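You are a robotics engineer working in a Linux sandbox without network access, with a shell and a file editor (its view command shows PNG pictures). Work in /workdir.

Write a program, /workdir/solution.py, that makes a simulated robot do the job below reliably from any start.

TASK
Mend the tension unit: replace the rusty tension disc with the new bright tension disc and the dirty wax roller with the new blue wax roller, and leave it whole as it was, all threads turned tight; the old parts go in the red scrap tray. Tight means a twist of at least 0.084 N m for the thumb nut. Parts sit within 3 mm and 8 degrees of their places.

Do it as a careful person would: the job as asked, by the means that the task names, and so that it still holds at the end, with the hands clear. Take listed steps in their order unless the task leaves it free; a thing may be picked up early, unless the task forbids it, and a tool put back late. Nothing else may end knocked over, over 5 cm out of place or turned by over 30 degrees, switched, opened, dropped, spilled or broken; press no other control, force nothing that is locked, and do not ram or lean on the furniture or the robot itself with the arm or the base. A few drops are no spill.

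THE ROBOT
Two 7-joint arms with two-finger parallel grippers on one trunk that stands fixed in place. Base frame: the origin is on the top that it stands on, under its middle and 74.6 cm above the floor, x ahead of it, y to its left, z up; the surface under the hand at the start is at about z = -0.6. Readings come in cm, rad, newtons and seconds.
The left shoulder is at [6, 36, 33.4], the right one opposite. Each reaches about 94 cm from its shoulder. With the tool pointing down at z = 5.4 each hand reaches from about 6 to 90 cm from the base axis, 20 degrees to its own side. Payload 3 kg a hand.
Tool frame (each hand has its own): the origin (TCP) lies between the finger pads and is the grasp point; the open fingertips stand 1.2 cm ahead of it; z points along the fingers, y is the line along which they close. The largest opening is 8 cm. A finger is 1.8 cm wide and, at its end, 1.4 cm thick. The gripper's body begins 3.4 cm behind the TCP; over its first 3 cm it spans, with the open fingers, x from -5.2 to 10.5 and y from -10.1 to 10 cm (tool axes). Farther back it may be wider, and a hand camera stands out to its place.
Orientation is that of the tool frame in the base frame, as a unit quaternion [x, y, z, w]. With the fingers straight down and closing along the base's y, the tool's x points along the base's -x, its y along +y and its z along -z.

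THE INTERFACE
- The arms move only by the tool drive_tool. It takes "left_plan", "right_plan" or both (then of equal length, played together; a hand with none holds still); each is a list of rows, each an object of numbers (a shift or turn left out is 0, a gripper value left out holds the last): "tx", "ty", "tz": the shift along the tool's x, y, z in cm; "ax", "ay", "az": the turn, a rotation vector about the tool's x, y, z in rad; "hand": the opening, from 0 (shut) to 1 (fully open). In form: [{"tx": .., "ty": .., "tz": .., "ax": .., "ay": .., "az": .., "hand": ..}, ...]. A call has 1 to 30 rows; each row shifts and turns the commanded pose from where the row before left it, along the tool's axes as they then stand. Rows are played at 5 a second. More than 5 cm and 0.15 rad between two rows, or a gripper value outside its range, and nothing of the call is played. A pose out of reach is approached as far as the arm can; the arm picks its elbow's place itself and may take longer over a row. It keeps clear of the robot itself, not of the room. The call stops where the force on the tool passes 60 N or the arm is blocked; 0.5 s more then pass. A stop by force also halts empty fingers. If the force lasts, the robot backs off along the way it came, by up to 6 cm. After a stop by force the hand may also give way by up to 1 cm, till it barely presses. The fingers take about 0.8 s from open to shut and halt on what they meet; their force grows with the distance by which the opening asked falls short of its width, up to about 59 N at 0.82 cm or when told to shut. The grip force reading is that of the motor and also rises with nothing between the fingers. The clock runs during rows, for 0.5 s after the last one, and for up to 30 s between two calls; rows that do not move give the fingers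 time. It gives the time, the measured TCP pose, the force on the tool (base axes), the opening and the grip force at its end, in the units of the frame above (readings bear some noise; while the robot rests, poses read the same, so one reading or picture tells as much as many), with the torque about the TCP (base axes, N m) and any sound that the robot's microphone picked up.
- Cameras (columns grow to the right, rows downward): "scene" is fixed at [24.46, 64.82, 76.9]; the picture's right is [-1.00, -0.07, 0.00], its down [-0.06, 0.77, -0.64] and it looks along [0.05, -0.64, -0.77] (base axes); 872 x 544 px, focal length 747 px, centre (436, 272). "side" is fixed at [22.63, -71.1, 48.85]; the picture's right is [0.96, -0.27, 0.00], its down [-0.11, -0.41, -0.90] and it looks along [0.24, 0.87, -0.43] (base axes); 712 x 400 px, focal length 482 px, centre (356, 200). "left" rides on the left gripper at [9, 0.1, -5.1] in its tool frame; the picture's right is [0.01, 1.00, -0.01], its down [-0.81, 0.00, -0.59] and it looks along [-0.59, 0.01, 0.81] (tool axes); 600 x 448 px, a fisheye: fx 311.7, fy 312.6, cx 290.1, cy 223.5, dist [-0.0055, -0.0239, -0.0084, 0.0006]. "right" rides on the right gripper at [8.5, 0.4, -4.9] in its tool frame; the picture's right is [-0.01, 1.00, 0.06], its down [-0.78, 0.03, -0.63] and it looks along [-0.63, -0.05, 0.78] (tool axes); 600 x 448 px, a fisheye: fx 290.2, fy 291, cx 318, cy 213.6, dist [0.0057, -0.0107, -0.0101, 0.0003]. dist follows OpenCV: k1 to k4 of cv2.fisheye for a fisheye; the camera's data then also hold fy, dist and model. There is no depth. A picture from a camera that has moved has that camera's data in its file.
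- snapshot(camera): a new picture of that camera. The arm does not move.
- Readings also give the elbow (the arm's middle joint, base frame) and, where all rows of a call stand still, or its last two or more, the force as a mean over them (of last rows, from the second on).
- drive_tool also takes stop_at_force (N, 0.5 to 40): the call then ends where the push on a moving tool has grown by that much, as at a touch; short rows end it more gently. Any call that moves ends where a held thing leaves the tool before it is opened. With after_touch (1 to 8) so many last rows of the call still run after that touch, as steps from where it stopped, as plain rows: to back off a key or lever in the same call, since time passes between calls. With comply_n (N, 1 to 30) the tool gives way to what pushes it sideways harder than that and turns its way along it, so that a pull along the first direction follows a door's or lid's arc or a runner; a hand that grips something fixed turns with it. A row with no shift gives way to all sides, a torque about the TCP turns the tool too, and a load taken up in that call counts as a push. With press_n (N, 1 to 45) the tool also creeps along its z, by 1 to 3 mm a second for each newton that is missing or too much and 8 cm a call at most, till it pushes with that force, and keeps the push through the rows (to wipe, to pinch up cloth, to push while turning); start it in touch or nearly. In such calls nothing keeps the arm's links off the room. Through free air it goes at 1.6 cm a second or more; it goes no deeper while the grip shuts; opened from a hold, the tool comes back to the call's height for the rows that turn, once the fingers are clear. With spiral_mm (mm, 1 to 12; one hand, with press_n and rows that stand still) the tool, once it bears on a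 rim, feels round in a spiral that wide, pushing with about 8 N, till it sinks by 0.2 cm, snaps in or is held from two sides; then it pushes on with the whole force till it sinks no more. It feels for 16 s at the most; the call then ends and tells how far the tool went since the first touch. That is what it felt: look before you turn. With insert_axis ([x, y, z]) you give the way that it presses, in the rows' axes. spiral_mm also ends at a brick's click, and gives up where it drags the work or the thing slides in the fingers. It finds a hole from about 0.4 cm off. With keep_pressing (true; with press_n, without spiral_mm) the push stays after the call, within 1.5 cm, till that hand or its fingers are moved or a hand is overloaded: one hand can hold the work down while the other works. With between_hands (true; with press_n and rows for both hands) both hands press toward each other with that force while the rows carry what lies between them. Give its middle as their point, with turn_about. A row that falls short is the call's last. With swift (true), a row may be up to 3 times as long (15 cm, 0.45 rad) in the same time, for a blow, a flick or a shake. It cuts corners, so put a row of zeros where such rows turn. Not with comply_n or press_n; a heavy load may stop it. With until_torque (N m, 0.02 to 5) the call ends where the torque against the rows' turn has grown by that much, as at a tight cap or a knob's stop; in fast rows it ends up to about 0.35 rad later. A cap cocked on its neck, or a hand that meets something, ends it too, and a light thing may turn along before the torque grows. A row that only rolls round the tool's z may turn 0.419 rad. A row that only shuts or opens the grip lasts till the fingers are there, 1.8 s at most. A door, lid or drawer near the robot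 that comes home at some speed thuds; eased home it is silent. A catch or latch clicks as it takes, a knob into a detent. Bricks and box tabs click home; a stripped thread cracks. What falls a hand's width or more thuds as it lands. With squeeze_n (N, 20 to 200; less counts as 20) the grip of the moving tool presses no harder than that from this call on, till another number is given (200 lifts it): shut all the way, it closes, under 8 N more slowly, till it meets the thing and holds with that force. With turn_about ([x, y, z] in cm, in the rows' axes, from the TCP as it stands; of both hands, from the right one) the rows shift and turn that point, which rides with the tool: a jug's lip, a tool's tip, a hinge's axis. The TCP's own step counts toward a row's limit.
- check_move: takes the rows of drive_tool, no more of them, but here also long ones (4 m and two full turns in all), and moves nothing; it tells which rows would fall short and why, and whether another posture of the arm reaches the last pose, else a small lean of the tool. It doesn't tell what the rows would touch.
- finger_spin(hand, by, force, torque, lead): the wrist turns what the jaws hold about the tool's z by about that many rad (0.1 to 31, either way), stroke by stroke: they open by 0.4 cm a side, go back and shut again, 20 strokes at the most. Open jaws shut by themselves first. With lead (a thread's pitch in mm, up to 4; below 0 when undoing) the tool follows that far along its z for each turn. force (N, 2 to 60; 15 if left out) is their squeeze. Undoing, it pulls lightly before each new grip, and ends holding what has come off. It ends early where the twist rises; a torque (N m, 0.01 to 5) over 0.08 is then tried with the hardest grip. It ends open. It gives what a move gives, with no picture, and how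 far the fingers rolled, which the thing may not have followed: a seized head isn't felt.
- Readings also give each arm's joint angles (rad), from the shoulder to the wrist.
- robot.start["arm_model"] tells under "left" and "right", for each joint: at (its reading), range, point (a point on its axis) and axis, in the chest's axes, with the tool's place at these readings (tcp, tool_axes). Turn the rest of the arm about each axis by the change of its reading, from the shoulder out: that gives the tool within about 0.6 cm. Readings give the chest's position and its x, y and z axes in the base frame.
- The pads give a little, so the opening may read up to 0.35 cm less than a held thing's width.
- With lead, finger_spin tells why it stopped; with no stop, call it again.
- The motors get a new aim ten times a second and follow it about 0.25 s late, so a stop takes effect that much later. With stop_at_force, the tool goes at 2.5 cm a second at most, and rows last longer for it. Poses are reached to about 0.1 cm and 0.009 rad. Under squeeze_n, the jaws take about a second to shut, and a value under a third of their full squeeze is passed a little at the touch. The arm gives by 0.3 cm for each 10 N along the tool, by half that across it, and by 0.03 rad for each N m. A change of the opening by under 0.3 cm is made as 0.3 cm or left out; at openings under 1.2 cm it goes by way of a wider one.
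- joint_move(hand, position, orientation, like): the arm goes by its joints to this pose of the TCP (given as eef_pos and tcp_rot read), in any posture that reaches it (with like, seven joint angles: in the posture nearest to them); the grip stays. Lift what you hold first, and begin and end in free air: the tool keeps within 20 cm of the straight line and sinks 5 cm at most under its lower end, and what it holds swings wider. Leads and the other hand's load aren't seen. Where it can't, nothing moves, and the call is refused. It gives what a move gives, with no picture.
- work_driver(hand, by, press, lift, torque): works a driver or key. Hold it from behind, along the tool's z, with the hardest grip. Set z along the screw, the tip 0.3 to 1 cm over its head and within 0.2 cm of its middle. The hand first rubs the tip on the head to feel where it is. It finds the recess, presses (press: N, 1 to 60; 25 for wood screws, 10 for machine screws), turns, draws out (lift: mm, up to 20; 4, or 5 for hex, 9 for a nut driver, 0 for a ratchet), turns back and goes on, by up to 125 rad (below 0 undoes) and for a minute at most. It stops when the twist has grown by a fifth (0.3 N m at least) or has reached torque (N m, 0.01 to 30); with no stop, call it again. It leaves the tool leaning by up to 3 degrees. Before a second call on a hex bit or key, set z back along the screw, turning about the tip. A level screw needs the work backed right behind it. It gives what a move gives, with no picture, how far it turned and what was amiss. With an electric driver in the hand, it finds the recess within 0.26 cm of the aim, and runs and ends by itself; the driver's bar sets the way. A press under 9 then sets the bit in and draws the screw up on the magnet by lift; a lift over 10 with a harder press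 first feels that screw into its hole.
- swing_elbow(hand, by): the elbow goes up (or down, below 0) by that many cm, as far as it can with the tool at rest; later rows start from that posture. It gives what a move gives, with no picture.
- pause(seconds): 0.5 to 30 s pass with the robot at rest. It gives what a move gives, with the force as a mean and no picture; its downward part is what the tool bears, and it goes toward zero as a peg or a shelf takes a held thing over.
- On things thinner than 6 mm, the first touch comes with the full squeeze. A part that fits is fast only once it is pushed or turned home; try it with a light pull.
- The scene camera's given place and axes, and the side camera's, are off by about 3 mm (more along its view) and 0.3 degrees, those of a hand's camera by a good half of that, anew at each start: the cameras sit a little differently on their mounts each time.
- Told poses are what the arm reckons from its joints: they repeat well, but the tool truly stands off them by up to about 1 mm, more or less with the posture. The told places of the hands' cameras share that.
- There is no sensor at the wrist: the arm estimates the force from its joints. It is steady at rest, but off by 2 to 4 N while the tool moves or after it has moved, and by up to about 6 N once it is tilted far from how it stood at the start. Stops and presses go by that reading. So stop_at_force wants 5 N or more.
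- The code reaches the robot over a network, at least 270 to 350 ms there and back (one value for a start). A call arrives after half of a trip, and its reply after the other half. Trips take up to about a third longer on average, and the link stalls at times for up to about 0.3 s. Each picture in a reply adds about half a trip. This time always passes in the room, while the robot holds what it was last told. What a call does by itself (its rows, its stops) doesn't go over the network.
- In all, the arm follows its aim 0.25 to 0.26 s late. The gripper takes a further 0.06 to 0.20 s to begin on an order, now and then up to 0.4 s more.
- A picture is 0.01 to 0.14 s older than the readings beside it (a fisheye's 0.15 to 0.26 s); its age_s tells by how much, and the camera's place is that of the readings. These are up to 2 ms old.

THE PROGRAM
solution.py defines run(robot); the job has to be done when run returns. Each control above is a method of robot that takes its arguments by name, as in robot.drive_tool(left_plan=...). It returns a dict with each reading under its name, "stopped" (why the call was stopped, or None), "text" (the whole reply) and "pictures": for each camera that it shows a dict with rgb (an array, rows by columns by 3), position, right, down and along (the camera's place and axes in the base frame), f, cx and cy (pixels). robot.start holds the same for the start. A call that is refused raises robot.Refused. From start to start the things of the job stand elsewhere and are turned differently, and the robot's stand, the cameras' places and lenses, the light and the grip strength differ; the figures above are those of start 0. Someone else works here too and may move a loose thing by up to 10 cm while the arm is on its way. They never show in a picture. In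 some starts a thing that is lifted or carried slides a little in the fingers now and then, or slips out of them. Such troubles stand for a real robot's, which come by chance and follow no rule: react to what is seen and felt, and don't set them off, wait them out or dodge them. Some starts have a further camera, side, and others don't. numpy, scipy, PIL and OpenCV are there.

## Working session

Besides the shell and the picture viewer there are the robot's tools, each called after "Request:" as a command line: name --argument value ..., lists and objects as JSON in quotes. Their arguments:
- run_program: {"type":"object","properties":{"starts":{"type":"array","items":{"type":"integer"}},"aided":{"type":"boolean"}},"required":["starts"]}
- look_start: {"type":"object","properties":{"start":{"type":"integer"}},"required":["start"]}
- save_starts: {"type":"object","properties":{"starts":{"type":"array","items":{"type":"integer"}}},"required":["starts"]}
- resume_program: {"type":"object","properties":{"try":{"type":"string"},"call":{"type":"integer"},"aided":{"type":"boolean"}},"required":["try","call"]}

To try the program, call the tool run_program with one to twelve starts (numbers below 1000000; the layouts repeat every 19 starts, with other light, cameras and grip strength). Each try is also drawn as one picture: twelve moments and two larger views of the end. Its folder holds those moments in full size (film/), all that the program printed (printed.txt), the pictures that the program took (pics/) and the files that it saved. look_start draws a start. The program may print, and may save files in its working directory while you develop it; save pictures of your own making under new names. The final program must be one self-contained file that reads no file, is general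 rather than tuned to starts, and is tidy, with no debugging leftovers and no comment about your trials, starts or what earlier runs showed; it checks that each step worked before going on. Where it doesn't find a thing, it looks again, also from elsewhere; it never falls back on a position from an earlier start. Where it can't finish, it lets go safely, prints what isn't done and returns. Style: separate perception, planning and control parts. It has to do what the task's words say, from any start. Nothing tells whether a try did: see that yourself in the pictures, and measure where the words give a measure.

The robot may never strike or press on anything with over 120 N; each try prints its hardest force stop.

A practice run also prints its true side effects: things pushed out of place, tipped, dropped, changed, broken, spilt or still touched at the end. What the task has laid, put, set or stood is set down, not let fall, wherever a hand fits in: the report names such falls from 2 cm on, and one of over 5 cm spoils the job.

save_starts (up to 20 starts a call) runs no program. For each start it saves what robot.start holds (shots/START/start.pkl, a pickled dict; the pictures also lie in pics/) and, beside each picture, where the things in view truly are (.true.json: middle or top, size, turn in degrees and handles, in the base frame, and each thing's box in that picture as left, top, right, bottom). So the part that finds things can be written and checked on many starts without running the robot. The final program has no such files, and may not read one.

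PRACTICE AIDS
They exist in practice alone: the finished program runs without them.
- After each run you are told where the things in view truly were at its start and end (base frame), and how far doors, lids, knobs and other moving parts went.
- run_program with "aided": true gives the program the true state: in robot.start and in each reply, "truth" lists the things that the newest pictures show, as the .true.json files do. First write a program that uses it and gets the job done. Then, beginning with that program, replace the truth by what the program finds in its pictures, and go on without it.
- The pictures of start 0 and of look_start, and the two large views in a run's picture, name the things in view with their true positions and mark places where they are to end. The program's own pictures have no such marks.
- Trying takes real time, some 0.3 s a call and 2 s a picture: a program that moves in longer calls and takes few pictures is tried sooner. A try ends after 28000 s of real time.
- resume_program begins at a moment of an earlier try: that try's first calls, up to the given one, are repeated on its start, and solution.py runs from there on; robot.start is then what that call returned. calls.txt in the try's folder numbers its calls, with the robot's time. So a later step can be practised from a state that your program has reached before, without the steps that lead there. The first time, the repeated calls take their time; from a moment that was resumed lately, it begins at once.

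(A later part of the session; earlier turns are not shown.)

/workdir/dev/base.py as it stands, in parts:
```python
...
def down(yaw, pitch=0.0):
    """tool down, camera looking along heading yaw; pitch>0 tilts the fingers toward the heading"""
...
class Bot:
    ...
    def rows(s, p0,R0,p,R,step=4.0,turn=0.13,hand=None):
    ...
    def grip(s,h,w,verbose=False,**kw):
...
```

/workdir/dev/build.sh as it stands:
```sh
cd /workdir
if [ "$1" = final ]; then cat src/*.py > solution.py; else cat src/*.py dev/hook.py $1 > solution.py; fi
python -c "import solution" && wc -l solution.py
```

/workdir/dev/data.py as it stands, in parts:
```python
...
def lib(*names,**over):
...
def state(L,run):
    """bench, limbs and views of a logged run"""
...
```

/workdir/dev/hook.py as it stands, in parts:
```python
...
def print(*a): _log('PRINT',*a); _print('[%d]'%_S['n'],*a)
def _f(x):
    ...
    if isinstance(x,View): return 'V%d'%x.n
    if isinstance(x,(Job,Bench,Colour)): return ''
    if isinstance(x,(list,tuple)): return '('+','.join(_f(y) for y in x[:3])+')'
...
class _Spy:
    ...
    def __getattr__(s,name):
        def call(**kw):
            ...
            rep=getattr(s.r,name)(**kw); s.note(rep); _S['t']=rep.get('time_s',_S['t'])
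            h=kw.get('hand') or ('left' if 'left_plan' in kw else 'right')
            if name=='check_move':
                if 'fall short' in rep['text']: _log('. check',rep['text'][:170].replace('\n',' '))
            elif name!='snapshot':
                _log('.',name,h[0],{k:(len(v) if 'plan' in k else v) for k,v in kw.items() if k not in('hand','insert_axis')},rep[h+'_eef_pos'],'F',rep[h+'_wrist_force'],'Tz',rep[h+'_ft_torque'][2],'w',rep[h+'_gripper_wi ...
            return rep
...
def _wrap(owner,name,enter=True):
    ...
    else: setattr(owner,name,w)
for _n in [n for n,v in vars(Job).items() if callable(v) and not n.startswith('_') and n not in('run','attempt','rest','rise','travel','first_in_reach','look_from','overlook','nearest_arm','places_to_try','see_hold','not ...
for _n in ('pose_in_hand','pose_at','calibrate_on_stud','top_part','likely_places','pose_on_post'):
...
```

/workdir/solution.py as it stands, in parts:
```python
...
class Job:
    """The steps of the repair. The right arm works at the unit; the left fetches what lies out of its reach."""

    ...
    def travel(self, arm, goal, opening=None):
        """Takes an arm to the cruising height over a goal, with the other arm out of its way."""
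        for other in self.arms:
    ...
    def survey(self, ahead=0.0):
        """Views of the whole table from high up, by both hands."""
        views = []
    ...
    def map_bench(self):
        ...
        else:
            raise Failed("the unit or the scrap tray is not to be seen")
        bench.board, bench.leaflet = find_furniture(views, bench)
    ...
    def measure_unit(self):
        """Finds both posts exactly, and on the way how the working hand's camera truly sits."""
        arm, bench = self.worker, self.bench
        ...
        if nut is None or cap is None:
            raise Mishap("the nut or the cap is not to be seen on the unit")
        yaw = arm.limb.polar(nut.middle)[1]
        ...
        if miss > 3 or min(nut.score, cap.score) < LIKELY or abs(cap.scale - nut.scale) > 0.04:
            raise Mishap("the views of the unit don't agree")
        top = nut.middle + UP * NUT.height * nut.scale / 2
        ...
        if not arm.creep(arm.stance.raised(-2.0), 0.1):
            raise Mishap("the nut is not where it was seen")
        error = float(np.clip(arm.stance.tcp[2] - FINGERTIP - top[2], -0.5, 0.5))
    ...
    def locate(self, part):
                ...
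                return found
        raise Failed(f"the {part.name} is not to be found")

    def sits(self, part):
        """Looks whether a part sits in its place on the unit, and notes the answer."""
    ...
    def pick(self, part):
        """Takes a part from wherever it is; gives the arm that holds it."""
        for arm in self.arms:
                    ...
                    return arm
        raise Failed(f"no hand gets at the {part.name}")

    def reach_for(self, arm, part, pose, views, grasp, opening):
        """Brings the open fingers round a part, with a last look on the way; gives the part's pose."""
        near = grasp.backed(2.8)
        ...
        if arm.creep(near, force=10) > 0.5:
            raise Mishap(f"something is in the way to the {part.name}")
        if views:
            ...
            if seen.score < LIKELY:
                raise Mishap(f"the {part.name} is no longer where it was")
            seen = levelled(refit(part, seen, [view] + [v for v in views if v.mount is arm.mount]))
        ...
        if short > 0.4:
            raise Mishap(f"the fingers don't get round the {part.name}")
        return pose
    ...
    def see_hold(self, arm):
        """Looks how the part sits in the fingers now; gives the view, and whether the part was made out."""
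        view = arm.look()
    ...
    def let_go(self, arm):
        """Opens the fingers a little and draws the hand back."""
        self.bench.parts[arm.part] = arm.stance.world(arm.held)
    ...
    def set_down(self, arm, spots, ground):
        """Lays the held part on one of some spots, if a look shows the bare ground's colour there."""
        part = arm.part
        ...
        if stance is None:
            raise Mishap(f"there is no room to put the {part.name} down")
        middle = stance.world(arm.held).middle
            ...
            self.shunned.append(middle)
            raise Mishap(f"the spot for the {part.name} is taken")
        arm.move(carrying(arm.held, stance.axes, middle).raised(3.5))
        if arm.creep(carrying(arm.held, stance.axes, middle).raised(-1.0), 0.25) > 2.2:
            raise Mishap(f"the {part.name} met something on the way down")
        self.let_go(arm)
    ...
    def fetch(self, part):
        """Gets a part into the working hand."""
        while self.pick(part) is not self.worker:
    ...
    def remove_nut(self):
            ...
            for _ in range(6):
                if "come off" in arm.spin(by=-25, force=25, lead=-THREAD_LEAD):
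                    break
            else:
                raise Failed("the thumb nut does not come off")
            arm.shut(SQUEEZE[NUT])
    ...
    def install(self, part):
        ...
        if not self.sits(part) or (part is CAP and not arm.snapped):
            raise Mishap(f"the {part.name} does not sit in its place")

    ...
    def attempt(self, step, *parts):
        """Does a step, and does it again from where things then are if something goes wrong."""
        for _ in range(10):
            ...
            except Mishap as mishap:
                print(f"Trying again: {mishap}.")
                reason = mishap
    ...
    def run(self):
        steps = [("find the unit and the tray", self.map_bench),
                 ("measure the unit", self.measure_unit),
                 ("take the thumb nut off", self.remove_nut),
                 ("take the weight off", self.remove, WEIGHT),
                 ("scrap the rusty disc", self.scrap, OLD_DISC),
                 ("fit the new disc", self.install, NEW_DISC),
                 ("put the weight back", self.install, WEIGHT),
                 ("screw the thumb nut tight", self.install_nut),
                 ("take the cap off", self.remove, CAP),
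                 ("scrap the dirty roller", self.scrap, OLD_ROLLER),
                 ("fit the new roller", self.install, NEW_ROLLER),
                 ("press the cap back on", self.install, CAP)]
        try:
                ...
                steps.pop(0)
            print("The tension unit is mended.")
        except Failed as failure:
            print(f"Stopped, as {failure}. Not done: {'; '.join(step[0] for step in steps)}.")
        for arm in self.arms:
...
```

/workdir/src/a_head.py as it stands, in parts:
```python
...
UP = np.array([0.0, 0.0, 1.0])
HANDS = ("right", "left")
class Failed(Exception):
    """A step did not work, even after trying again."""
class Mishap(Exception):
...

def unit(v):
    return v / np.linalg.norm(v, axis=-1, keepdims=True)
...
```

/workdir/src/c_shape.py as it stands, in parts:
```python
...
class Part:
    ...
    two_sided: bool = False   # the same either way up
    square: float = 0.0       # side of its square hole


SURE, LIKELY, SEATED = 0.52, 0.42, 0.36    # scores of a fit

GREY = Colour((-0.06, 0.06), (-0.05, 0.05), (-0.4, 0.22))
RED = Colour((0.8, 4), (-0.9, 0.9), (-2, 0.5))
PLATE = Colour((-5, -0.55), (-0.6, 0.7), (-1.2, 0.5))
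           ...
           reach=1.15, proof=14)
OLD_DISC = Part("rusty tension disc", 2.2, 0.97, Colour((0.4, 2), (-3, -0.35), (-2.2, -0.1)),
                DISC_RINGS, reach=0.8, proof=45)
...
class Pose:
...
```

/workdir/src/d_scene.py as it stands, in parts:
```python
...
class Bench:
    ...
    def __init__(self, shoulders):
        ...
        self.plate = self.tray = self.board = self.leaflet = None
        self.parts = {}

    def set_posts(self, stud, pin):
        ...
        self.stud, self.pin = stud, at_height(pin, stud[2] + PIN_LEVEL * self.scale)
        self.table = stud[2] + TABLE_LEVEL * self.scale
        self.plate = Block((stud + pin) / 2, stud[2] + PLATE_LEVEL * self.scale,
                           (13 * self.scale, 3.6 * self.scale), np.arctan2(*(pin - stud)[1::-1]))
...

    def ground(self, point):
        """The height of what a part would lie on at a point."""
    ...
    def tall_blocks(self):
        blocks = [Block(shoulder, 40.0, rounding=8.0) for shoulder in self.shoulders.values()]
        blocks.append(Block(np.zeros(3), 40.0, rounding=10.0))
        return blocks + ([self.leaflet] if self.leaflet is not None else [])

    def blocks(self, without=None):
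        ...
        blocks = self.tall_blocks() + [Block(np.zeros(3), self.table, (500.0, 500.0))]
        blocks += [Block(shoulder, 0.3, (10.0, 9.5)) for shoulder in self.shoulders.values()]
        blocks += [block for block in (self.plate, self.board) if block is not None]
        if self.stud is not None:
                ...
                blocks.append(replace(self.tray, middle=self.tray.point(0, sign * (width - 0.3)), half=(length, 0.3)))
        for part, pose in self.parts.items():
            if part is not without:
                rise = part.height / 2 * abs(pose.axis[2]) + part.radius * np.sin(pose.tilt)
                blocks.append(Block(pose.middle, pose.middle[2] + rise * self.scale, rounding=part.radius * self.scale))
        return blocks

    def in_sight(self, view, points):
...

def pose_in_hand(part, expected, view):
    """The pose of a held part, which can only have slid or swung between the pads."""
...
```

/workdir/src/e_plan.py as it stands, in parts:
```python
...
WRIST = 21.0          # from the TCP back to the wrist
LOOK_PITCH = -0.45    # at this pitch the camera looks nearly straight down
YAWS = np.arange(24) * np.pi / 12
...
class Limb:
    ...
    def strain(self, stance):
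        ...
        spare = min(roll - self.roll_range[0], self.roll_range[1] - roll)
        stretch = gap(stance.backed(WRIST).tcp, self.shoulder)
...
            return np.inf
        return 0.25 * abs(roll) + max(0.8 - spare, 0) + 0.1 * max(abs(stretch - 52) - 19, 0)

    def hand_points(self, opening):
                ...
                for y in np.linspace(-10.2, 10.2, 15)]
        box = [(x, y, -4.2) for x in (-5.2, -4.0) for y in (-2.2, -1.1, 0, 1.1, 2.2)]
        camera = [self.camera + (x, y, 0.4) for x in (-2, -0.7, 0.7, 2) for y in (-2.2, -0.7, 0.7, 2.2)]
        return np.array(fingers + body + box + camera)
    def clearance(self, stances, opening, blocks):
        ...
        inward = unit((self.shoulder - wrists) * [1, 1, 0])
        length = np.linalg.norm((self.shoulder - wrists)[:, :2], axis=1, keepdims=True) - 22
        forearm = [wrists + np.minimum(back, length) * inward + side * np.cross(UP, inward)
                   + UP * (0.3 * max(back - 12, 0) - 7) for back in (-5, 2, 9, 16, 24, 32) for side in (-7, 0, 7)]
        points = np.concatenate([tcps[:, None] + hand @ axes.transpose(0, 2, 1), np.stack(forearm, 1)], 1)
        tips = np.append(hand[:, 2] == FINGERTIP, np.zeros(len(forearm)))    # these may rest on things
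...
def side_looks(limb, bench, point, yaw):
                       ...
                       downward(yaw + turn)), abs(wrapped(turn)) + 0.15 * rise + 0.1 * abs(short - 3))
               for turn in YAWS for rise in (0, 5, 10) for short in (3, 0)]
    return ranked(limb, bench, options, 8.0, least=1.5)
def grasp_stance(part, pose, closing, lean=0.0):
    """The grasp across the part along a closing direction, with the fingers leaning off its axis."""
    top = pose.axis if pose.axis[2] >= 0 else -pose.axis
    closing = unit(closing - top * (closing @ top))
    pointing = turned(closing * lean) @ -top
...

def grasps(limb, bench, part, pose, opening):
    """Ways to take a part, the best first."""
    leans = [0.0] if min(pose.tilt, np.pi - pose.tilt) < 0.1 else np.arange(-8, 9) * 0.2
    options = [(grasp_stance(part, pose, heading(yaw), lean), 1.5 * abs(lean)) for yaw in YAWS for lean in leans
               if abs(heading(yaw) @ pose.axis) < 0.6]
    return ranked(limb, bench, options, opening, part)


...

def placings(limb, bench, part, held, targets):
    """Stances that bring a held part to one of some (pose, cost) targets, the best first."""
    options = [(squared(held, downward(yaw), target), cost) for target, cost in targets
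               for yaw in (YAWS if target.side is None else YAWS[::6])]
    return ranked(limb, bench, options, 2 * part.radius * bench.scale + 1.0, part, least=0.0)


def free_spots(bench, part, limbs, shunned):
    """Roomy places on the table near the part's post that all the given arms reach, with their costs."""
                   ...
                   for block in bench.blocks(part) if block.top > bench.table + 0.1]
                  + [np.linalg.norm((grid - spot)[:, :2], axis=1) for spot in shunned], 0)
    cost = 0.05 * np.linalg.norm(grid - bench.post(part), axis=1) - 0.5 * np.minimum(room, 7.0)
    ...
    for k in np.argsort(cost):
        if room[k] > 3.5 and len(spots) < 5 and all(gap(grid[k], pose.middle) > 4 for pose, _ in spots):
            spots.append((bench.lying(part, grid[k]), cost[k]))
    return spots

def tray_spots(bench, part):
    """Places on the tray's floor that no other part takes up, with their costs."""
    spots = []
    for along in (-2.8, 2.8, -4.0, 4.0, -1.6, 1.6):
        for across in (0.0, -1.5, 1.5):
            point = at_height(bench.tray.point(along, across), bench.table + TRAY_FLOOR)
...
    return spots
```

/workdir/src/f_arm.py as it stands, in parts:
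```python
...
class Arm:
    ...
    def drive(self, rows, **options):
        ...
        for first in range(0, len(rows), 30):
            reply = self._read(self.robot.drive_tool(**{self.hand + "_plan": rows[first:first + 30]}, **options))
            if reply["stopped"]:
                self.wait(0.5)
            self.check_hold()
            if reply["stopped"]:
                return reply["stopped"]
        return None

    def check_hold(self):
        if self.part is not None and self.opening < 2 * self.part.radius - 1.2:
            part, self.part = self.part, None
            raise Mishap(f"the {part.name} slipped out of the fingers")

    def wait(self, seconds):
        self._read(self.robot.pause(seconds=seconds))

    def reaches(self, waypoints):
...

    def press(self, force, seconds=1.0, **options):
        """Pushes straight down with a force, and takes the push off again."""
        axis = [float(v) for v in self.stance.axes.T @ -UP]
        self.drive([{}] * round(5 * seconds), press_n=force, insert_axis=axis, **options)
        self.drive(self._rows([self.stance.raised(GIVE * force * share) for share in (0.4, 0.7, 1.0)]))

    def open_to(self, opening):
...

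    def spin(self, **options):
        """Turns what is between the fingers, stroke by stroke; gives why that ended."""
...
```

```bash
cd /workdir && python - <<'EOF'
def sub(p,*pairs):
    s=open(p).read()
    for a,b in pairs:
        assert s.count(a)==1,(p,a,s.count(a))
        s=s.replace(a,b)
    open(p,'w').write(s)
open('dev/ed.py','w').write('''def sub(p,*pairs):
    p='/workdir/'+p; s=open(p).read()
    for a,b in pairs:
        assert s.count(a)==1,(p,a,s.count(a))
        s=s.replace(a,b)
    open(p,'w').write(s)
''')
sub('src/a_head.py',('''def unit(v):''','''class Slipped(Mishap):
    """A part left the fingers, at about a known pose."""

    def __init__(self, part, pose):
        super().__init__(f"the {part.name} slipped out of the fingers")
        self.part, self.pose = part, pose


def unit(v):'''))
sub('src/c_shape.py',("RED = Colour((0.8, 4), (-0.9, 0.9), (-2, 0.5))","RED = Colour((0.8, 4), (-3, 0.9), (-1.3, 0.5))"),
("Colour((0.4, 2), (-3, -0.35), (-2.2, -0.1))","Colour((0.25, 1.3), (-3, -0.35), (-2.4, -0.62))"),
('''    square: float = 0.0       # side of its square hole
''','''    square: float = 0.0       # side of its square hole

    def half_height(self, pose):
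        """How far it reaches above and below its middle in a pose."""
        return (self.height / 2 * abs(pose.axis[2]) + self.radius * np.sin(pose.tilt)) * pose.scale
'''))
sub('src/d_scene.py',
('''        self.table = stud[2] + TABLE_LEVEL * self.scale
''','''        rise = stud[2] + TABLE_LEVEL * self.scale - self.table
        self.table += rise
        for block in filter(None, (self.tray, self.board, self.leaflet)):
            block.top += rise
'''),
('''    def ground(self, point):''','''    def entry(self, part):
        """How high over its seat a part is when it leaves its post."""
        return self.post(part)[2] - self.stud[2] - SEAT_LEVEL[part] * self.scale

    def is_at_post(self, part, point):
        return gap(point, self.post(part)) < 2.0

    def is_taken(self, point):
        """Whether something known stands at a point."""
        return (min(gap(point, self.stud), gap(point, self.pin)) < 2.0
                or any(gap(point, pose.middle) < 1.5 for pose in self.parts.values() if pose.score))

    def ground(self, point):'''),
('''        blocks.append(Block(np.zeros(3), 40.0, rounding=10.0))
''',''),
('''        blocks += [Block(shoulder, 0.3, (10.0, 9.5)) for shoulder in self.shoulders.values()]
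''','''        blocks.append(Block(np.zeros(3), 12.0, rounding=7.0))
'''),
('''        for part, pose in self.parts.items():
            if part is not without:
                rise = part.height / 2 * abs(pose.axis[2]) + part.radius * np.sin(pose.tilt)
                blocks.append(Block(pose.middle, pose.middle[2] + rise * self.scale, rounding=part.radius * self.scale))
        return blocks
''','''        return blocks + [Block(pose.middle, pose.middle[2] + part.half_height(pose), rounding=part.radius * self.scale)
                         for part, pose in self.parts.items() if part is not without]
'''),
('''def pose_in_hand(''','''def pose_on_post(part, views, bench):
    """The likeliest pose of a part anywhere along its post."""
    seat = bench.seat(part)
    poses = [refit(part, replace(seat, middle=seat.middle + UP * height), views, (0.08, 0.08, 0.2), 0.05)
             for height in np.arange(0, bench.entry(part) + 0.2, 0.5)]
    return max(poses, key=lambda pose: pose.evidence)


def pose_in_hand('''))
sub('src/e_plan.py',
('''        stretch = gap(stance.backed(WRIST).tcp, self.shoulder)
        if spare < 0.3 or not 26 < stretch < 76:
            return np.inf
        return 0.25 * abs(roll) + max(0.8 - spare, 0) + 0.1 * max(abs(stretch - 52) - 19, 0)
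''','''        wrist = stance.backed(WRIST).tcp
        stretch, to_neighbour = gap(wrist, self.shoulder), gap(wrist, self.shoulder * [1, -1, 1])
        if spare < 0.3 or not 26 < stretch < 76 or to_neighbour < 17:
            return np.inf
        return (0.25 * abs(roll) + max(0.8 - spare, 0) + 0.1 * max(abs(stretch - 52) - 19, 0)
                + 0.4 * max(20 - to_neighbour, 0))
'''),
('''        box = [(x, y, -4.2) for x in (-5.2, -4.0) for y in (-2.2, -1.1, 0, 1.1, 2.2)]
''','''        box = [(x, y, z) for x, z in ((-5.2, -4.2), (-4.0, -4.2), (-9.5, -11.0)) for y in (-2.2, -1.1, 0, 1.1, 2.2)]
'''),
('''        length = np.linalg.norm((self.shoulder - wrists)[:, :2], axis=1, keepdims=True) - 22
        forearm = [wrists + np.minimum(back, length) * inward + side * np.cross(UP, inward)
                   + UP * (0.3 * max(back - 12, 0) - 7) for back in (-5, 2, 9, 16, 24, 32) for side in (-7, 0, 7)]
''','''        forearm = [wrists + back * inward + left * np.cross(inward, UP) + UP * up for back, left, up in FOREARM]
'''),
('''LOOK_PITCH =''','''FOREARM = ((-5, 0, -9), (-3.5, -3.5, -9), (-3.5, 3.5, -9), (0, -6, -8), (0, 6, -8), (9, -6, -5), (9, 4, -6),
           (9, 13, -4), (17, -6, 0), (17, 12, 1))    # its underside: inward, to the left and up from the wrist
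LOOK_PITCH ='''),
('''for rise in (0, 5, 10) for short in (3, 0)]''','''for rise in (0, 5, 10) for short in (3, 0, 7)]'''),
('''    top = pose.axis if pose.axis[2] >= 0 else -pose.axis
''','''    top = pose.axis if pose.axis[2] > -0.3 else -pose.axis
'''),
('''    leans = [0.0] if min(pose.tilt, np.pi - pose.tilt) < 0.1 else np.arange(-8, 9) * 0.2
    options = [(grasp_stance(part, pose, heading(yaw), lean), 1.5 * abs(lean)) for yaw in YAWS for lean in leans
               if abs(heading(yaw) @ pose.axis) < 0.6]
    return ranked(limb, bench, options, opening, part)
''','''    leans = [0.0] if bench.is_at_post(part, pose.middle) else np.arange(-7, 8) * 0.22
    options = [(grasp_stance(part, pose, heading(yaw), lean), 3 * abs(lean) + bool(lean)) for yaw in YAWS
               for lean in leans if abs(heading(yaw) @ pose.axis) < 0.6]
    return ranked(limb, bench, [option for option in options if option[0].axes[2, 2] < -0.65], opening, part)


def handover_stance(limb):
    """Where a hand holds a part out to the other hand, with its fingers level."""
    return Stance(np.array([33.0, 0.0, 32.0]), swing(-UP, np.array([0, -np.sign(limb.shoulder[1]), 0])) @ downward(0.0))
'''),
('''def placings(limb, bench, part, held, targets):
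    """Stances that bring a held part to one of some (pose, cost) targets, the best first."""
    options = [(squared(held, downward(yaw), target), cost) for target, cost in targets
               for yaw in (YAWS if target.side is None else YAWS[::6])]
    return ranked(limb, bench, options, 2 * part.radius * bench.scale + 1.0, part, least=0.0)
''','''def is_upside_down(part, held):
    return not part.two_sided and held.axis[2] > 0.3


def seatings(limb, bench, part, held):
    """Stances that bring a held part to its seat, the best first."""
    seat = bench.seat(part)
    options = [(squared(held, downward(yaw), seat), 0.0) for yaw in (YAWS if seat.side is None else YAWS[::6])]
    return ranked(limb, bench, options, 2 * part.radius * bench.scale + 1.0, part, least=0.0)


def lowering(part, held, axes, spot):
    """The stance with some tool axes in which a held part, or else the fingers, touch the ground at a spot."""
    pose = held.moved(axes, 0.0)
    lowest = min(pose.middle[2] - part.half_height(pose), FINGERTIP * axes[2, 2] - 0.9 * abs(axes[2, 0]))
    return Stance(spot - at_height(pose.middle, lowest), axes)


def lowerings(limb, bench, part, held, spots):
    """Stances that lay a held part on one of some (spot, cost), as level as the hand allows; the best first."""
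    level = wrapped(np.arctan2(-held.axis[0], -held.axis[2]), 2 * np.pi if held.axis[2] < 0.3 else np.pi)
    pitches = {float(np.clip(level, -limit, limit)) for limit in (0.0, 0.25, 0.45, 0.6, 0.78)}
    options = [(lowering(part, held, downward(yaw, pitch), spot), cost + 6 * abs(pitch - level))
               for spot, cost in spots for yaw in YAWS for pitch in pitches]
    return ranked(limb, bench, options, 2 * part.radius * bench.scale + 1.0, part, least=0.0)
'''),
('''def free_spots(bench, part, limbs, shunned):''','''def free_spots(bench, part, limbs):'''),
('''for spot in shunned], 0)''','''for spot in bench.shunned], 0)'''),
('''all(gap(grid[k], pose.middle) > 4 for pose, _ in spots):
            spots.append((bench.lying(part, grid[k]), cost[k]))''','''all(gap(grid[k], spot) > 4 for spot, _ in spots):
            spots.append((grid[k], cost[k]))'''),
('''    """Places on the tray's floor that no other part takes up, with their costs."""
    spots = []
    for along in (-2.8, 2.8, -4.0, 4.0, -1.6, 1.6):
        for across in (0.0, -1.5, 1.5):
            point = at_height(bench.tray.point(along, across), bench.table + TRAY_FLOOR)
            if all(gap(point, pose.middle) > 5.0 for other, pose in bench.parts.items() if other is not part):
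                spots.append((bench.lying(part, point), abs(abs(along) - 2.8) + abs(across)))
    return spots
''','''    """Places on the tray's floor that no other part takes up, with their costs."""
    spots = []
    for along in (-2.8, 2.8, -4.0, 4.0, -1.6, 1.6):
        for across in (0.0, -1.5, 1.5):
            spot = at_height(bench.tray.point(along, across), bench.table + TRAY_FLOOR)
            if all(gap(spot, pose.middle) > 5.0 for pose in bench.parts.values()):
                doubts = sum(gap(spot, other) < 2.5 for other in bench.shunned)
                spots.append((spot, abs(abs(along) - 2.8) + abs(across) + 3 * doubts))
    return spots
'''),
('def tray_spots(bench, part):','def tray_spots(bench):'))
sub('src/d_scene.py',('''        self.parts = {}
''','''        self.parts = {}       # where each part was last
        self.fitted = set()   # the parts that sit in their places on the unit
        self.shunned = []     # spots that turned out not to be free
'''))
sub('src/f_arm.py',
('''            reply = self._read(self.robot.drive_tool(**{self.hand + "_plan": rows[first:first + 30]}, **options))
            if reply["stopped"]:
                self.wait(0.5)
            self.check_hold()
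            if reply["stopped"]:
                return reply["stopped"]
        return None

    def check_hold(self):
        if self.part is not None and self.opening < 2 * self.part.radius - 1.2:
            part, self.part = self.part, None
            raise Mishap(f"the {part.name} slipped out of the fingers")

    def wait(self, seconds):
        self._read(self.robot.pause(seconds=seconds))
''','''            plan = {self.hand + "_plan": rows[first:first + 30]}
            stopped = self._read(self.robot.drive_tool(**plan, **options))["stopped"]
            if stopped:
                self._read(self.robot.pause(seconds=0.5))
            if self.part and (self.opening < 2 * self.part.radius - 1.2 or "left the tool" in str(stopped)):
                part, self.part = self.part, None
                raise Slipped(part, self.stance.world(self.held))
            if stopped:
                return stopped
        return None
'''))
EOF
cat > src/g_job.py <<'EOF'
# ------------------------------------------------------------------------------------------
# The job
# ------------------------------------------------------------------------------------------

SURVEY_HEIGHT, CLEAR_HEIGHT = 28.0, 36.0
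SURVEY_LINES = {"left": (48.0, 22.0), "right": (-18.0, 8.0)}
REST = {"left": (36.0, 58.0, CLEAR_HEIGHT), "right": (36.0, -45.0, CLEAR_HEIGHT)}
THREAD_LEAD = 1.2        # mm a turn
TIGHTENING_TWIST = 0.35  # N m; it has to overcome the drag of the last part turn as well
SQUEEZE = {NUT: 40, CAP: 70}


class Crew:
    """Gets both arms about. The right one works at the unit; the left helps where the right doesn't reach."""

    def __init__(self, robot):
        self.arms = self.worker, self.helper = [Arm(robot, hand) for hand in HANDS]
        self.bench = Bench({arm.hand: arm.limb.shoulder for arm in self.arms})

    def other(self, arm):
        return self.helper if arm is self.worker else self.worker

    def arms_for(self, point):
        """Both arms, the one better placed for a point first."""
        return self.arms if gap(point, self.worker.limb.shoulder) < 73 else self.arms[::-1]

    def route(self, arm, goal):
        return route(arm.limb, self.bench, arm.stance, arm.roll, goal)

    def rest(self, arm):
        goal = Stance(np.array(REST[arm.hand]), downward(0.0))
        if np.linalg.norm(arm.stance.tcp - goal.tcp) > 2:
            arm.move(*(self.route(arm, goal) if self.bench.plate else [arm.stance.at_least(CLEAR_HEIGHT), goal]))

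    def travel(self, arm, goal, opening=None):
        """Takes an arm to the cruising height over a goal, with the other arm out of its way."""
        self.rest(self.other(arm))
        arm.move(*self.route(arm, goal), opening=None if arm.part else opening)

    def rise(self, arm):
        arm.move(arm.stance.backed(1.5), arm.stance.backed(1.5).at_least(cruise_height(self.bench)), step=2.0)

    def first_in_reach(self, arm, stances):
        for stance in stances[:3] + stances[3:60:3]:
            self.rest(self.other(arm))
            if arm.reaches(self.route(arm, stance) + [stance]):
                return stance
        return None

    def look_from(self, arms, stances_of):
        """A view by the first of some arms that reaches one of its stances, or None."""
        for arm in arms:
            stance = self.first_in_reach(arm, stances_of(arm))
            if stance is not None:
                self.travel(arm, stance, 8.0)
                return arm.look()
        return None

    def overlook(self, point, rise=0.0):
        z = cruise_height(self.bench) + rise
        return self.look_from(self.arms_for(point), lambda arm: overlooks(arm.limb, self.bench, point, z))

    def side_look(self, point, turn=0.0):
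        return self.look_from(self.arms_for(point),
                              lambda arm: side_looks(arm.limb, self.bench, point, arm.stance.yaw + turn))

    def survey(self, offset):
        """Views of the whole table from high up, by both hands."""
        views = []
        for arm in (self.helper, self.worker):
            self.rest(arm)
            for y in SURVEY_LINES[arm.hand]:
                tcp = np.array([38.0, y, SURVEY_HEIGHT]) + offset * np.array([1.0, 0.5, 1.0])
                self.travel(arm, Stance(tcp, downward(0.0, LOOK_PITCH)), 8.0)
                views.append(arm.look())
        return views


class Finder(Crew):
    """Finds things, and keeps the bench up to date with them."""

    def map_bench(self):
        bench = self.bench
        for offset in (0.0, 4.0, 8.0):
            views = self.survey(offset)
            plate, tray = find_plate(views, bench), find_tray(views, bench)
            if plate and tray:
                break
        else:
            raise Failed("the unit or the scrap tray is not to be seen")
        bench.plate, bench.tray = plate, tray
        bench.board, bench.leaflet = find_furniture(views, bench)
        for part in (NEW_DISC, NEW_ROLLER):
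            for place in likely_places(part, views, bench)[:1]:
                bench.parts[part] = Pose(place)

    def views_round(self, point, looks):
        """Close views of a point by the working hand; each look is a turn, a step ahead and a height."""
        views = []
        for turn, ahead, height in looks:
            yaw = self.worker.limb.polar(point)[1] + turn
            self.travel(self.worker, Stance(point + ahead * heading(yaw) + UP * height, downward(yaw)), 8.0)
            views.append(self.worker.look())
        return views

    def height_by_touch(self, top):
        """How much higher than seen a top is felt to be."""
        arm = self.worker
        arm.shut(20)
        arm.move(Stance(top + UP * (FINGERTIP + 1.0), arm.stance.axes))
        if not arm.creep(arm.stance.raised(-2.0), 0.1):
            raise Mishap("the nut is not where it was seen")
        error = float(np.clip(arm.stance.tcp[2] - FINGERTIP - top[2], -0.5, 0.5))
        arm.move(arm.stance.raised(1.5))
        return error

    def measure_unit(self):
        """Finds both posts exactly, and on the way how the working hand's camera truly sits."""
        bench, mount = self.bench, self.worker.mount
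        for rise in (3.0, 8.0):
            view = self.overlook(bench.plate.middle, rise)
            nut, cap = (view and top_part(part, view, bench) for part in (NUT, CAP))
            if nut and cap:
                break
        else:
            raise Failed("the nut or the cap is not to be seen on the unit")
        cap_views = self.views_round(cap.middle, ((-0.6, 4, 8), (-0.6, 0, 5.5), (0.6, 0, 5.5)))
        nut_views = self.views_round(nut.middle, ((1.6, 0, 4), (-1.3, 0, 4), (0, 4, 8), (0, 0, 4)))
        stud, miss = calibrate_on_stud(nut_views, nut)
        cap = fit(CAP, cap, cap_views, 0.4, size=0.03)
        nut = fit(NUT, Pose(stud - UP * NUT.height / 2, scale=gap(stud, cap.middle) / POST_SPACING), nut_views, 0.1)
        if miss > 3 or min(nut.score, cap.score) < LIKELY or abs(cap.scale - nut.scale) > 0.04:
            raise Mishap("the views of the unit don't agree")
        error = self.height_by_touch(nut.middle + UP * NUT.half_height(nut))
        mount.shift = mount.shift - UP * error
        bench.set_posts(stud + UP * error, cap.middle)
        bench.fitted = {NUT, WEIGHT, OLD_DISC, CAP, OLD_ROLLER}
        bench.parts.update({part: bench.seat(part) for part in bench.fitted})

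    def see_tray(self):
        """Finds the tray anew, as it may have been moved."""
        for rise, offset in ((8.0, None), (18.0, None), (None, 0.0), (None, 8.0)):
            views = [self.overlook(self.bench.tray.middle, rise)] if rise else self.survey(offset)
            tray = all(views) and find_tray(views, self.bench)
            if tray:
                self.bench.tray = tray
                return
        raise Failed("the scrap tray is not to be found")

    def inspect(self, part, place):
        """Looks closely for a loose part near a place; gives its pose and the views of it, or None."""
        bench, above = self.bench, self.overlook(place)
        points = sightings(part, above, bench, place, 16) if above else []
        poses = [pose_at(part, [above], bench, point) for _, point in points]
        pose = max((pose for pose in poses if not bench.is_taken(pose.middle)), key=lambda p: p.evidence, default=None)
        if pose is None or pose.evidence < 0.6 * part.proof:
            return None
        if gap(pose.middle, place) > 3:
            above = self.overlook(pose.middle) or above
        views = [view for view in (above, self.side_look(pose.middle)) if view]
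        pose = pose_at(part, views, bench, pose.middle)
        return (levelled(pose), views) if pose.evidence > part.proof and pose.score > LIKELY else None

    def inspect_post(self, part):
        """Looks for a part on its post; gives its pose, or None."""
        views = []
        for turn in (0.0, -1.0):
            views.append(self.side_look(self.bench.post(part), turn))
            pose = pose_on_post(part, views, self.bench)
            if pose.score > SURE:
                break
        return levelled(pose) if pose.score > SEATED else None

    def places_to_try(self, part):
        if part in self.bench.parts:
            last = self.bench.parts.pop(part).middle
            yield from (last, last)
        for offset in (0.0, 8.0):
            places = likely_places(part, self.survey(offset), self.bench)
            yield from [place for place in places if not self.bench.is_taken(place)][:3]
            yield self.bench.post(part)

    def locate(self, part):
        """Finds a part wherever it is; gives its pose and the views of it."""
        for place in self.places_to_try(part):
            pose, views = self.inspect(part, place) or (None, [])
            if pose is None and self.bench.is_at_post(part, place):
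                pose = self.inspect_post(part)
            if pose is not None:
                self.bench.parts[part] = pose
                return pose, views
        raise Failed(f"the {part.name} is not to be found")

    def check_seat(self, part):
        """Makes sure that a part sits in its place on the unit."""
        pose, seat = self.inspect_post(part), self.bench.seat(part)
        if pose is None or abs(pose.middle[2] - seat.middle[2]) > 0.25 or pose.tilt > 0.12:
            raise Mishap(f"the {part.name} does not sit in its place")
        self.bench.fitted.add(part)
        self.bench.parts[part] = seat


class Handler(Finder):
    """Takes parts, holds them and puts them down."""

    def pick(self, part):
        """Takes a part from wherever it is; gives the arm that holds it."""
        for arm in self.arms:
            if arm.part is part:
                return arm
        pose, views = (self.bench.seat(part), []) if part in self.bench.fitted else self.locate(part)
        for slack in (1.4, 0.7):
            opening = 2 * part.radius * pose.scale + slack
            for arm in self.arms_for(pose.middle):
                grasp = self.first_in_reach(arm, grasps(arm.limb, self.bench, part, pose, opening))
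                if grasp is not None:
                    self.take(arm, part, self.reach_for(arm, part, pose, views, grasp, opening))
                    return arm
        raise Failed(f"no hand gets at the {part.name}")

    def reach_for(self, arm, part, pose, views, grasp, opening):
        """Brings the open fingers round a part, with a last look on the way; gives the part's pose."""
        near = grasp.backed(2.8)
        self.travel(arm, near, opening)
        if arm.creep(near, force=10) > 0.5:
            raise Mishap(f"something is in the way to the {part.name}")
        if views:
            view = arm.look()
            seen = refit(part, pose, [view], 0.25)
            if seen.score < LIKELY:
                raise Mishap(f"the {part.name} is no longer where it was")
            seen = levelled(refit(part, seen, [view] + [v for v in views if v.mount is arm.mount]))
            grasp, pose = grasp.shifted(seen.middle - pose.middle), seen
        if arm.creep(grasp, 0.3) > 0.45:
            raise Mishap(f"the fingers don't get round the {part.name}")
        return pose

    def take(self, arm, part, pose):
        """Grips the part between the open fingers and brings it up to the cruising height."""
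        bench, at_post = self.bench, self.bench.is_at_post(part, pose.middle)
        bench.fitted.discard(part)
        held = arm.stance.local(pose)
        if at_post and part is NUT:
            self.unscrew(arm)
        if at_post:
            bench.parts.pop(part)
        arm.grip(part, held, SQUEEZE.get(part, 30))
        bench.parts.pop(part, None)
        if at_post:
            self.draw_off(arm)
        else:
            self.rise(arm)

    def unscrew(self, arm):
        for _ in range(6):
            if "come off" in arm.spin(by=-25, force=25, lead=-THREAD_LEAD):
                return
        raise Mishap("the thumb nut does not come off")

    def draw_off(self, arm):
        """Draws the held part straight up along its post."""
        arm.move(arm.stance.at_least(self.bench.post(arm.part)[2] + 2.8), step=0.4)
        arm.move(arm.stance.at_least(cruise_height(self.bench)))

    def see_hold(self, arm):
        """Looks how the part sits in the fingers now; gives the view, and whether the part was made out."""
        view = arm.look()
        pose = pose_in_hand(arm.part, arm.stance.world(arm.held), view)
        if pose.score > LIKELY:
            arm.held = arm.stance.local(pose)
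        return view, pose.score > LIKELY

    def let_go(self, arm):
        """Opens the fingers a little and draws the hand back."""
        self.bench.parts[arm.part] = replace(arm.stance.world(arm.held), score=SURE)
        arm.open_to(arm.opening + 1.1)
        self.rise(arm)

    def set_down(self, arm, spots, ground):
        """Lays the held part on one of some spots, if a look shows the bare ground's colour there."""
        part = arm.part
        self.see_hold(arm)
        stance = self.first_in_reach(arm, lowerings(arm.limb, self.bench, part, arm.held, spots))
        if stance is None:
            raise Mishap(f"there is no room to put the {part.name} down")
        spot = stance.world(arm.held).middle
        spot = at_height(spot, self.bench.ground(spot))
        self.travel(arm, stance)
        view, _ = self.see_hold(arm)
        if not is_bare(view, spot, part.radius + 0.3, ground):
            self.bench.shunned.append(spot)
            raise Mishap(f"the spot for the {part.name} is taken")
        stance = lowering(part, arm.held, stance.axes, spot)
        arm.move(stance.raised(3.5))
        if arm.creep(stance.raised(-1.0), 0.25) > 1.8:
            self.bench.shunned.append(spot)
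            raise Mishap(f"the {part.name} met something on the way down")
        self.let_go(arm)

    def lay_aside(self, arm):
        self.set_down(arm, free_spots(self.bench, arm.part, [arm.limb, self.worker.limb]), GREY)

    def hand_over(self, giver):
        """Passes the held part to the other hand, which takes it by its other end."""
        taker, part = self.other(giver), giver.part
        self.travel(giver, handover_stance(giver.limb))
        self.see_hold(giver)
        pose = giver.stance.world(giver.held)
        grasp = grasp_stance(part, pose, np.cross(pose.axis, UP))
        taker.move(grasp.backed(6.0), opening=giver.opening + 2.0)
        taker.move(grasp.backed(2.8))
        seen = refit(part, pose, [taker.look()], 0.25)
        if seen.score > LIKELY:
            grasp, pose = grasp.shifted(seen.middle - pose.middle), seen
        try:
            taker.creep(grasp, 0.3, force=10)
            taker.grip(part, taker.stance.local(pose), SQUEEZE.get(part, 30))
            giver.open_to(giver.opening + 2.0)
        finally:
            taker.move(taker.stance.backed(10.0))

    def fetch(self, part, any_way_up=False):
        """Gets a part into the working hand."""
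        for _ in range(5):
            arm = self.pick(part)
            if is_upside_down(part, arm.held) and not any_way_up:
                self.hand_over(arm)
            elif arm is self.helper:
                self.lay_aside(arm)
            else:
                return
        raise Mishap(f"the {part.name} does not come to lie the right way up")

    def line_up(self, arm, stance):
        """Brings the held part just over its post; gives the stance that seats it, or None if it is held badly."""
        part, entry = arm.part, self.bench.entry(arm.part)
        for _ in range(3):
            arm.move(stance.raised(entry + 1.2), step=1.0)
            if not (self.see_hold(arm)[1] and is_handy(part, arm.held)):
                return None
            stance = squared(arm.held, stance.axes, self.bench.seat(part))
            if gap(stance.tcp, arm.stance.tcp) < 0.25:
                break
        arm.move(stance.raised(entry + 0.5), step=0.3)
        return stance

    def thread_on(self, part):
        """Fetches a part and lowers it on its post as far as it goes; gives the height of the TCP that seats it."""
        arm, entry = self.worker, self.bench.entry(part)
        self.fetch(part)
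        handy = self.see_hold(arm)[1] and is_handy(part, arm.held)
        stance = self.first_in_reach(arm, seatings(arm.limb, self.bench, part, arm.held)) if handy else None
        if stance:
            self.travel(arm, stance)
        for spiral in (0, 2, 4):
            stance = stance and self.line_up(arm, stance)
            if not stance:
                break
            arm.creep(stance.raised(entry - 0.4), 0.15)
            if spiral and arm.stance.tcp[2] > stance.tcp[2] + entry - 0.25:
                arm.press(8, spiral_mm=spiral)
            if arm.stance.tcp[2] < stance.tcp[2] + entry - 0.25:
                arm.creep(stance.raised(-0.4), 0.25)
                return stance.tcp[2]
        self.draw_off(arm)
        self.lay_aside(arm)
        raise Mishap(f"the {part.name} did not go on its post as it was held")


class Job(Handler):
    """The steps of the repair."""

    def remove(self, part):
        self.lay_aside(self.pick(part))

    def scrap(self, part):
        self.fetch(part, any_way_up=True)
        self.see_tray()
        self.set_down(self.worker, tray_spots(self.bench), RED)

    def check_scrap(self, part):
        """Makes sure that an old part still lies in the tray."""
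        self.see_tray()
        if self.bench.tray.beside(self.locate(part)[0].middle) > -1.5:
            self.scrap(part)
            raise Mishap(f"the {part.name} did not lie in the tray")

    def install(self, part):
        arm = self.worker
        if self.thread_on(part) < arm.stance.tcp[2] - 0.35:
            arm.press(8, spiral_mm=2)
        self.let_go(arm)
        self.check_seat(part)

    def install_cap(self):
        arm = self.worker
        home = self.thread_on(CAP)
        for force in (14, 26, 40):
            if not arm.snapped:
                arm.creep(Stance(at_height(arm.stance.tcp, home - 0.4 - GIVE * force), arm.stance.axes), 0.15, force)
        if not arm.snapped:
            arm.press(45)
        self.let_go(arm)
        if not arm.snapped:
            raise Mishap("the retaining cap did not snap home")
        self.check_seat(CAP)

    def install_nut(self):
        arm = self.worker
        home = self.thread_on(NUT)
        self.bench.parts[NUT], arm.part = self.bench.seat(NUT), None
        tight = any("twist" in arm.spin(by=25, force=20, lead=THREAD_LEAD, torque=TIGHTENING_TWIST)
                    for _ in range(6) if arm.stance.tcp[2] > home - 0.5)
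        tight = tight and "twist" in arm.spin(by=3, force=40, lead=THREAD_LEAD, torque=TIGHTENING_TWIST)
        arm.open_to(2 * NUT.radius + 1.2)
        self.rise(arm)
        if not tight:
            raise Mishap("the thumb nut did not get tight")
        self.check_seat(NUT)

    def attempt(self, step, *arguments, tries=10):
        """Does a step, and does it again from where things then are if something goes wrong."""
        for _ in range(tries):
            try:
                return step(*arguments)
            except (Mishap, self.worker.robot.Refused) as mishap:
                print(f"Trying again: {mishap}.")
                reason = mishap
                if isinstance(mishap, Slipped):
                    self.bench.parts[mishap.part] = mishap.pose
        raise Failed(reason)

    def clear_hand(self, arm):
        """Puts down what a hand still holds, and takes the hand away from the work."""
        if arm.part:
            self.lay_aside(arm)
        self.rest(arm)

    def run(self):
        steps = [("find the unit and the tray", self.map_bench),
                 ("measure the unit", self.measure_unit),
                 ("take the thumb nut off", self.remove, NUT),
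                 ("take the weight off", self.remove, WEIGHT),
                 ("scrap the rusty disc", self.scrap, OLD_DISC),
                 ("fit the new disc", self.install, NEW_DISC),
                 ("put the weight back", self.install, WEIGHT),
                 ("screw the thumb nut tight", self.install_nut),
                 ("take the cap off", self.remove, CAP),
                 ("scrap the dirty roller", self.scrap, OLD_ROLLER),
                 ("fit the new roller", self.install, NEW_ROLLER),
                 ("press the cap back on", self.install_cap),
                 ("check that the rusty disc is in the tray", self.check_scrap, OLD_DISC),
                 ("check that the dirty roller is in the tray", self.check_scrap, OLD_ROLLER)]
        try:
            while steps:
                self.attempt(*steps[0][1:])
                steps.pop(0)
            print("The tension unit is mended.")
        except Failed as failure:
            print(f"Stopped, as {failure}. Not done: {'; '.join(step[0] for step in steps)}.")
        for arm in self.arms:
            try:
                self.attempt(self.clear_hand, arm, tries=4)
            except Failed as failure:
                print(f"The {arm.hand} hand is not clear, as {failure}.")


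def run(robot):
    Job(robot).run()
EOF
python - <<'EOF'
import sys; sys.path.insert(0,'/workdir/dev')
from ed import sub
sub('src/f_arm.py',
('''    def spin(self''','''    def grip(self, part, held, squeeze):
        """Closes on a part that is expected at a pose in the tool's frame."""
        opening = self.opening
        self.shut(squeeze)
        if abs(self.opening + 0.1 - 2 * part.radius * held.scale) > 0.45:
            self.open_to(max(opening, self.opening + 0.6))
            raise Mishap(f"the fingers did not close on the {part.name}")
        self.part, self.held = part, replace(held, middle=held.middle * [1, 0, 1])

    def spin(self'''),
('''        self.drive([{}] * round(5 * seconds), press_n=force, insert_axis=axis, **options)
        self.drive(self._rows([self.stance.raised(GIVE * force * share) for share in (0.4, 0.7, 1.0)]))
''','''        if not self.drive([{}] * 5, press_n=force, insert_axis=axis, **options):
            self.drive(self._rows([self.stance.raised(GIVE * force * share) for share in (0.4, 0.7, 1.0)]))
'''),("def press(self, force, seconds=1.0, **options):","def press(self, force, **options):"))
sub('dev/hook.py',
("""for _n in [n for n,v in vars(Job).items() if callable(v) and not n.startswith('_') and n not in('run','attempt','rest','rise','travel','first_in_reach','look_from','overlook','nearest_arm','places_to_try','see_hold','note_hold','make_way')]: _wrap(Job,_n)""",
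"""for _c in (Finder,Handler,Job):
    for _n in [n for n,v in vars(_c).items() if callable(v) and not n.startswith('_') and n not in('run','attempt','places_to_try','see_hold','fetch','locate','draw_off','let_go','pick','views_round','set_down')]: _wrap(_c,_n)"""),
("            h=kw.get('hand') or ('left' if 'left_plan' in kw else 'right')\n","            h=_S['h']=kw.get('hand') or ('left' if 'left_plan' in kw else 'right' if 'right_plan' in kw else _S.get('h','right'))\n"),
("rep['stopped'] or '',","(rep['stopped'] or '').replace('the force on the tool changed by as much as was asked','touch').split(';')[0].replace('stopped in ','').replace(' (right hand)','').replace(' (left hand)',''),"),
("elif name!='snapshot':","elif name not in('snapshot','pause') or rep.get('heard'):"),
("isinstance(x,(Job,Bench,Colour))","isinstance(x,(Crew,Bench,Colour))"))
EOF
sh dev/build.sh; cat > dev/t1.py <<'EOF'
import sys,time; sys.path.insert(0,'/workdir/dev')
from data import *
np.set_printoptions(precision=2,suppress=True,linewidth=200)
L=lib()
for run,p,ax in (('014_start21',[48.84,16.73,0.36],[0,0,1]),('014_start27',[22.8,29.9,0.2],[0,0,1]),('014_start22',[17.5,26.6,0.2],[0,0,1]),('014_start24',[33.59,31.03,0.39],[0,-.49,.87])):
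    b,limbs,V=state(L,run); b.shunned=[]
    limb=limbs['right']; pose=L.Pose(np.array(p),L.unit(np.array(ax,float)))
    t=time.time(); G=L.grasps(limb,b,L.NEW_DISC,pose,5.8); print(run,len(G),[(round(g.yaw,2),g.axes[:,2]) for g in G[:2]],len(L.overlooks(limb,b,pose.middle,12.8)),len(L.side_looks(limb,b,pose.middle,1.0)),time.time()-t)
    held=G[0].local(pose); t=time.time(); S=L.lowerings(limb,b,L.NEW_DISC,held,L.free_spots(b,L.NEW_DISC,[limb])); print(held.axis,len(S),S[0].tcp,S[0].world(held).axis,time.time()-t)
b,limbs,V=state(L,'014_start26')
for r in V.rec:
    v=V[r['n']]
    if not v.loaded and L.gap(v.tcp,b.stud)<4 and r['n']>50 or not v.loaded and L.gap(v.tcp,b.pin)<4 and r['n']>190:
        out=[]
        for part in (L.NEW_DISC,L.OLD_DISC,L.WEIGHT,L.NUT,L.NEW_ROLLER,L.OLD_ROLLER,L.CAP):
            p=L.pose_on_post(part,[v],b); T=r['truth'].get(part.name); on=T and L.gap(T['centre'],b.post(part))<1
            out.append('%s%s %.2f/%2.0f %+.2f'%('*' if on else ' ',part.name[:3],p.score,p.evidence,p.middle[2]-b.seat(part).middle[2]))
        print(r['n'],' |'.join(out))
EOF
python dev/t1.py
```

```text
1691 solution.py
014_start21 5 [(1.57, array([-0.  , -0.22, -0.98])), (-0.52, array([ 0.19, -0.11, -0.98]))] 152 124 0.32092761993408203
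[ 0.22  0.   -0.98] 176 [18.52  7.98  1.22] [0. 0. 1.] 0.1202692985534668
014_start27 31 [(2.09, array([ 0.,  0., -1.])), (0.26, array([ 0.,  0., -1.]))] 32 57 0.2161722183227539
[ 0.  0. -1.] 86 [25.61 24.7   0.99] [0. 0. 1.] 0.06342649459838867
014_start22 13 [(1.83, array([-0.06,  0.21, -0.98])), (3.14, array([-0.22,  0.  , -0.98]))] 36 30 0.15439939498901367
[-0.22  0.   -0.98] 172 [21.82 20.98  1.1 ] [-0. -0.  1.] 0.12208914756774902
014_start24 2 [(1.99, array([ 0.19,  0.11, -0.98])), (1.96, array([ 0.28, -0.09, -0.96]))] 82 159 0.2348160743713379
[ 0.43 -0.   -0.9 ] 213 [20.14 19.37  0.58] [-0. -0.  1.] 0.16412115097045898
77  bri 0.45/39 +0.27 | rus 0.00/ 0 +0.27 | ten 0.00/ 0 -0.38 | thu 0.00/ 0 -0.00 | blu 0.00/ 0 +0.07 |*dir 0.52/28 +0.07 |*ret 0.86/25 +0.07
80  bri 0.28/14 -0.16 | rus 0.00/ 0 -0.16 | ten 0.00/ 0 -0.24 | thu 0.00/ 0 -0.12 | blu 0.01/ 0 +3.22 |*dir 0.39/23 +0.09 |*ret 0.90/27 +0.34
130 *bri 0.70/91 +0.12 | rus 0.00/ 0 +0.10 | ten 0.00/-0 -0.17 | thu 0.00/-0 -0.16 | blu 0.02/ 0 +2.56 |*dir 0.33/11 +0.37 |*ret 0.92/18 +0.13
155 *bri 0.28/33 +0.07 | rus 0.43/51 +0.07 |*ten 0.57/27 +0.02 | thu 0.00/ 0 -0.14 | blu 0.03/ 0 +3.27 |*dir 0.34/14 +0.37 |*ret 0.91/19 +0.07
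183 *bri 0.13/13 +0.09 | rus 0.33/35 +0.09 |*ten 0.32/11 -0.06 |*thu 0.59/26 +0.19 | blu 0.00/ 0 +0.00 |*dir 0.00/ 0 +0.00 |*ret 0.00/ 0 +0.00
268 *bri 0.27/22 +0.06 | rus 0.11/ 6 +0.94 |*ten 0.35/11 +0.23 |*thu 0.49/23 +0.12 |*blu 0.79/62 +0.07 | dir 0.00/ 0 +0.07 | ret 0.00/-0 +0.01
301 *bri 0.00/ 0 +0.00 | rus 0.00/ 0 +0.00 |*ten 0.00/ 0 +0.00 |*thu 0.00/ 0 +0.00 |*blu 0.49/31 +0.13 | dir 0.03/ 2 +0.13 |*ret 0.88/33 +0.01
```

```bash
cd /workdir && python - <<'EOF'
import sys; sys.path.insert(0,'/workdir/dev')
from ed import sub
sub('src/e_plan.py',
('''def grasps(limb, bench, part, pose, opening):
    """Ways to take a part, the best first."""
    leans = [0.0] if bench.is_at_post(part, pose.middle) else np.arange(-7, 8) * 0.22
    options = [(grasp_stance(part, pose, heading(yaw), lean), 3 * abs(lean) + bool(lean)) for yaw in YAWS
               for lean in leans if abs(heading(yaw) @ pose.axis) < 0.6]
    return ranked(limb, bench, [option for option in options if option[0].axes[2, 2] < -0.65], opening, part)
''','''def grasps(limb, bench, part, pose, opening, least):
    """Ways to take a part that leave some least room round the hand, the best first."""
    leans, offsets = ([0.0], [0.0]) if bench.is_at_post(part, pose.middle) else (np.arange(-7, 8) * 0.22, (0, -0.4, 0.4))
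    options = []
    for yaw in YAWS[np.abs(np.cos(YAWS) * pose.axis[0] + np.sin(YAWS) * pose.axis[1]) < 0.6]:
        for lean in leans:
            stance = grasp_stance(part, pose, heading(yaw), lean)
            options += [(stance.shifted(offset * stance.axes[:, 0]), 3 * abs(lean) + bool(lean) + 2 * bool(offset))
                        for offset in offsets if stance.axes[2, 2] < -0.65]
    return ranked(limb, bench, options, opening, part, least)
'''))
sub('src/g_job.py',("        for slack in (1.4, 0.7):\n","        for slack, least in ((1.4, 0.25), (0.7, 0.2), (0.7, -0.8)):\n"),("part, pose, opening))","part, pose, opening, least))"),("seat.middle[2]) > 0.25 or","seat.middle[2]) > 0.3 or"))
EOF
sh dev/build.sh
```

```text
1695 solution.py
```

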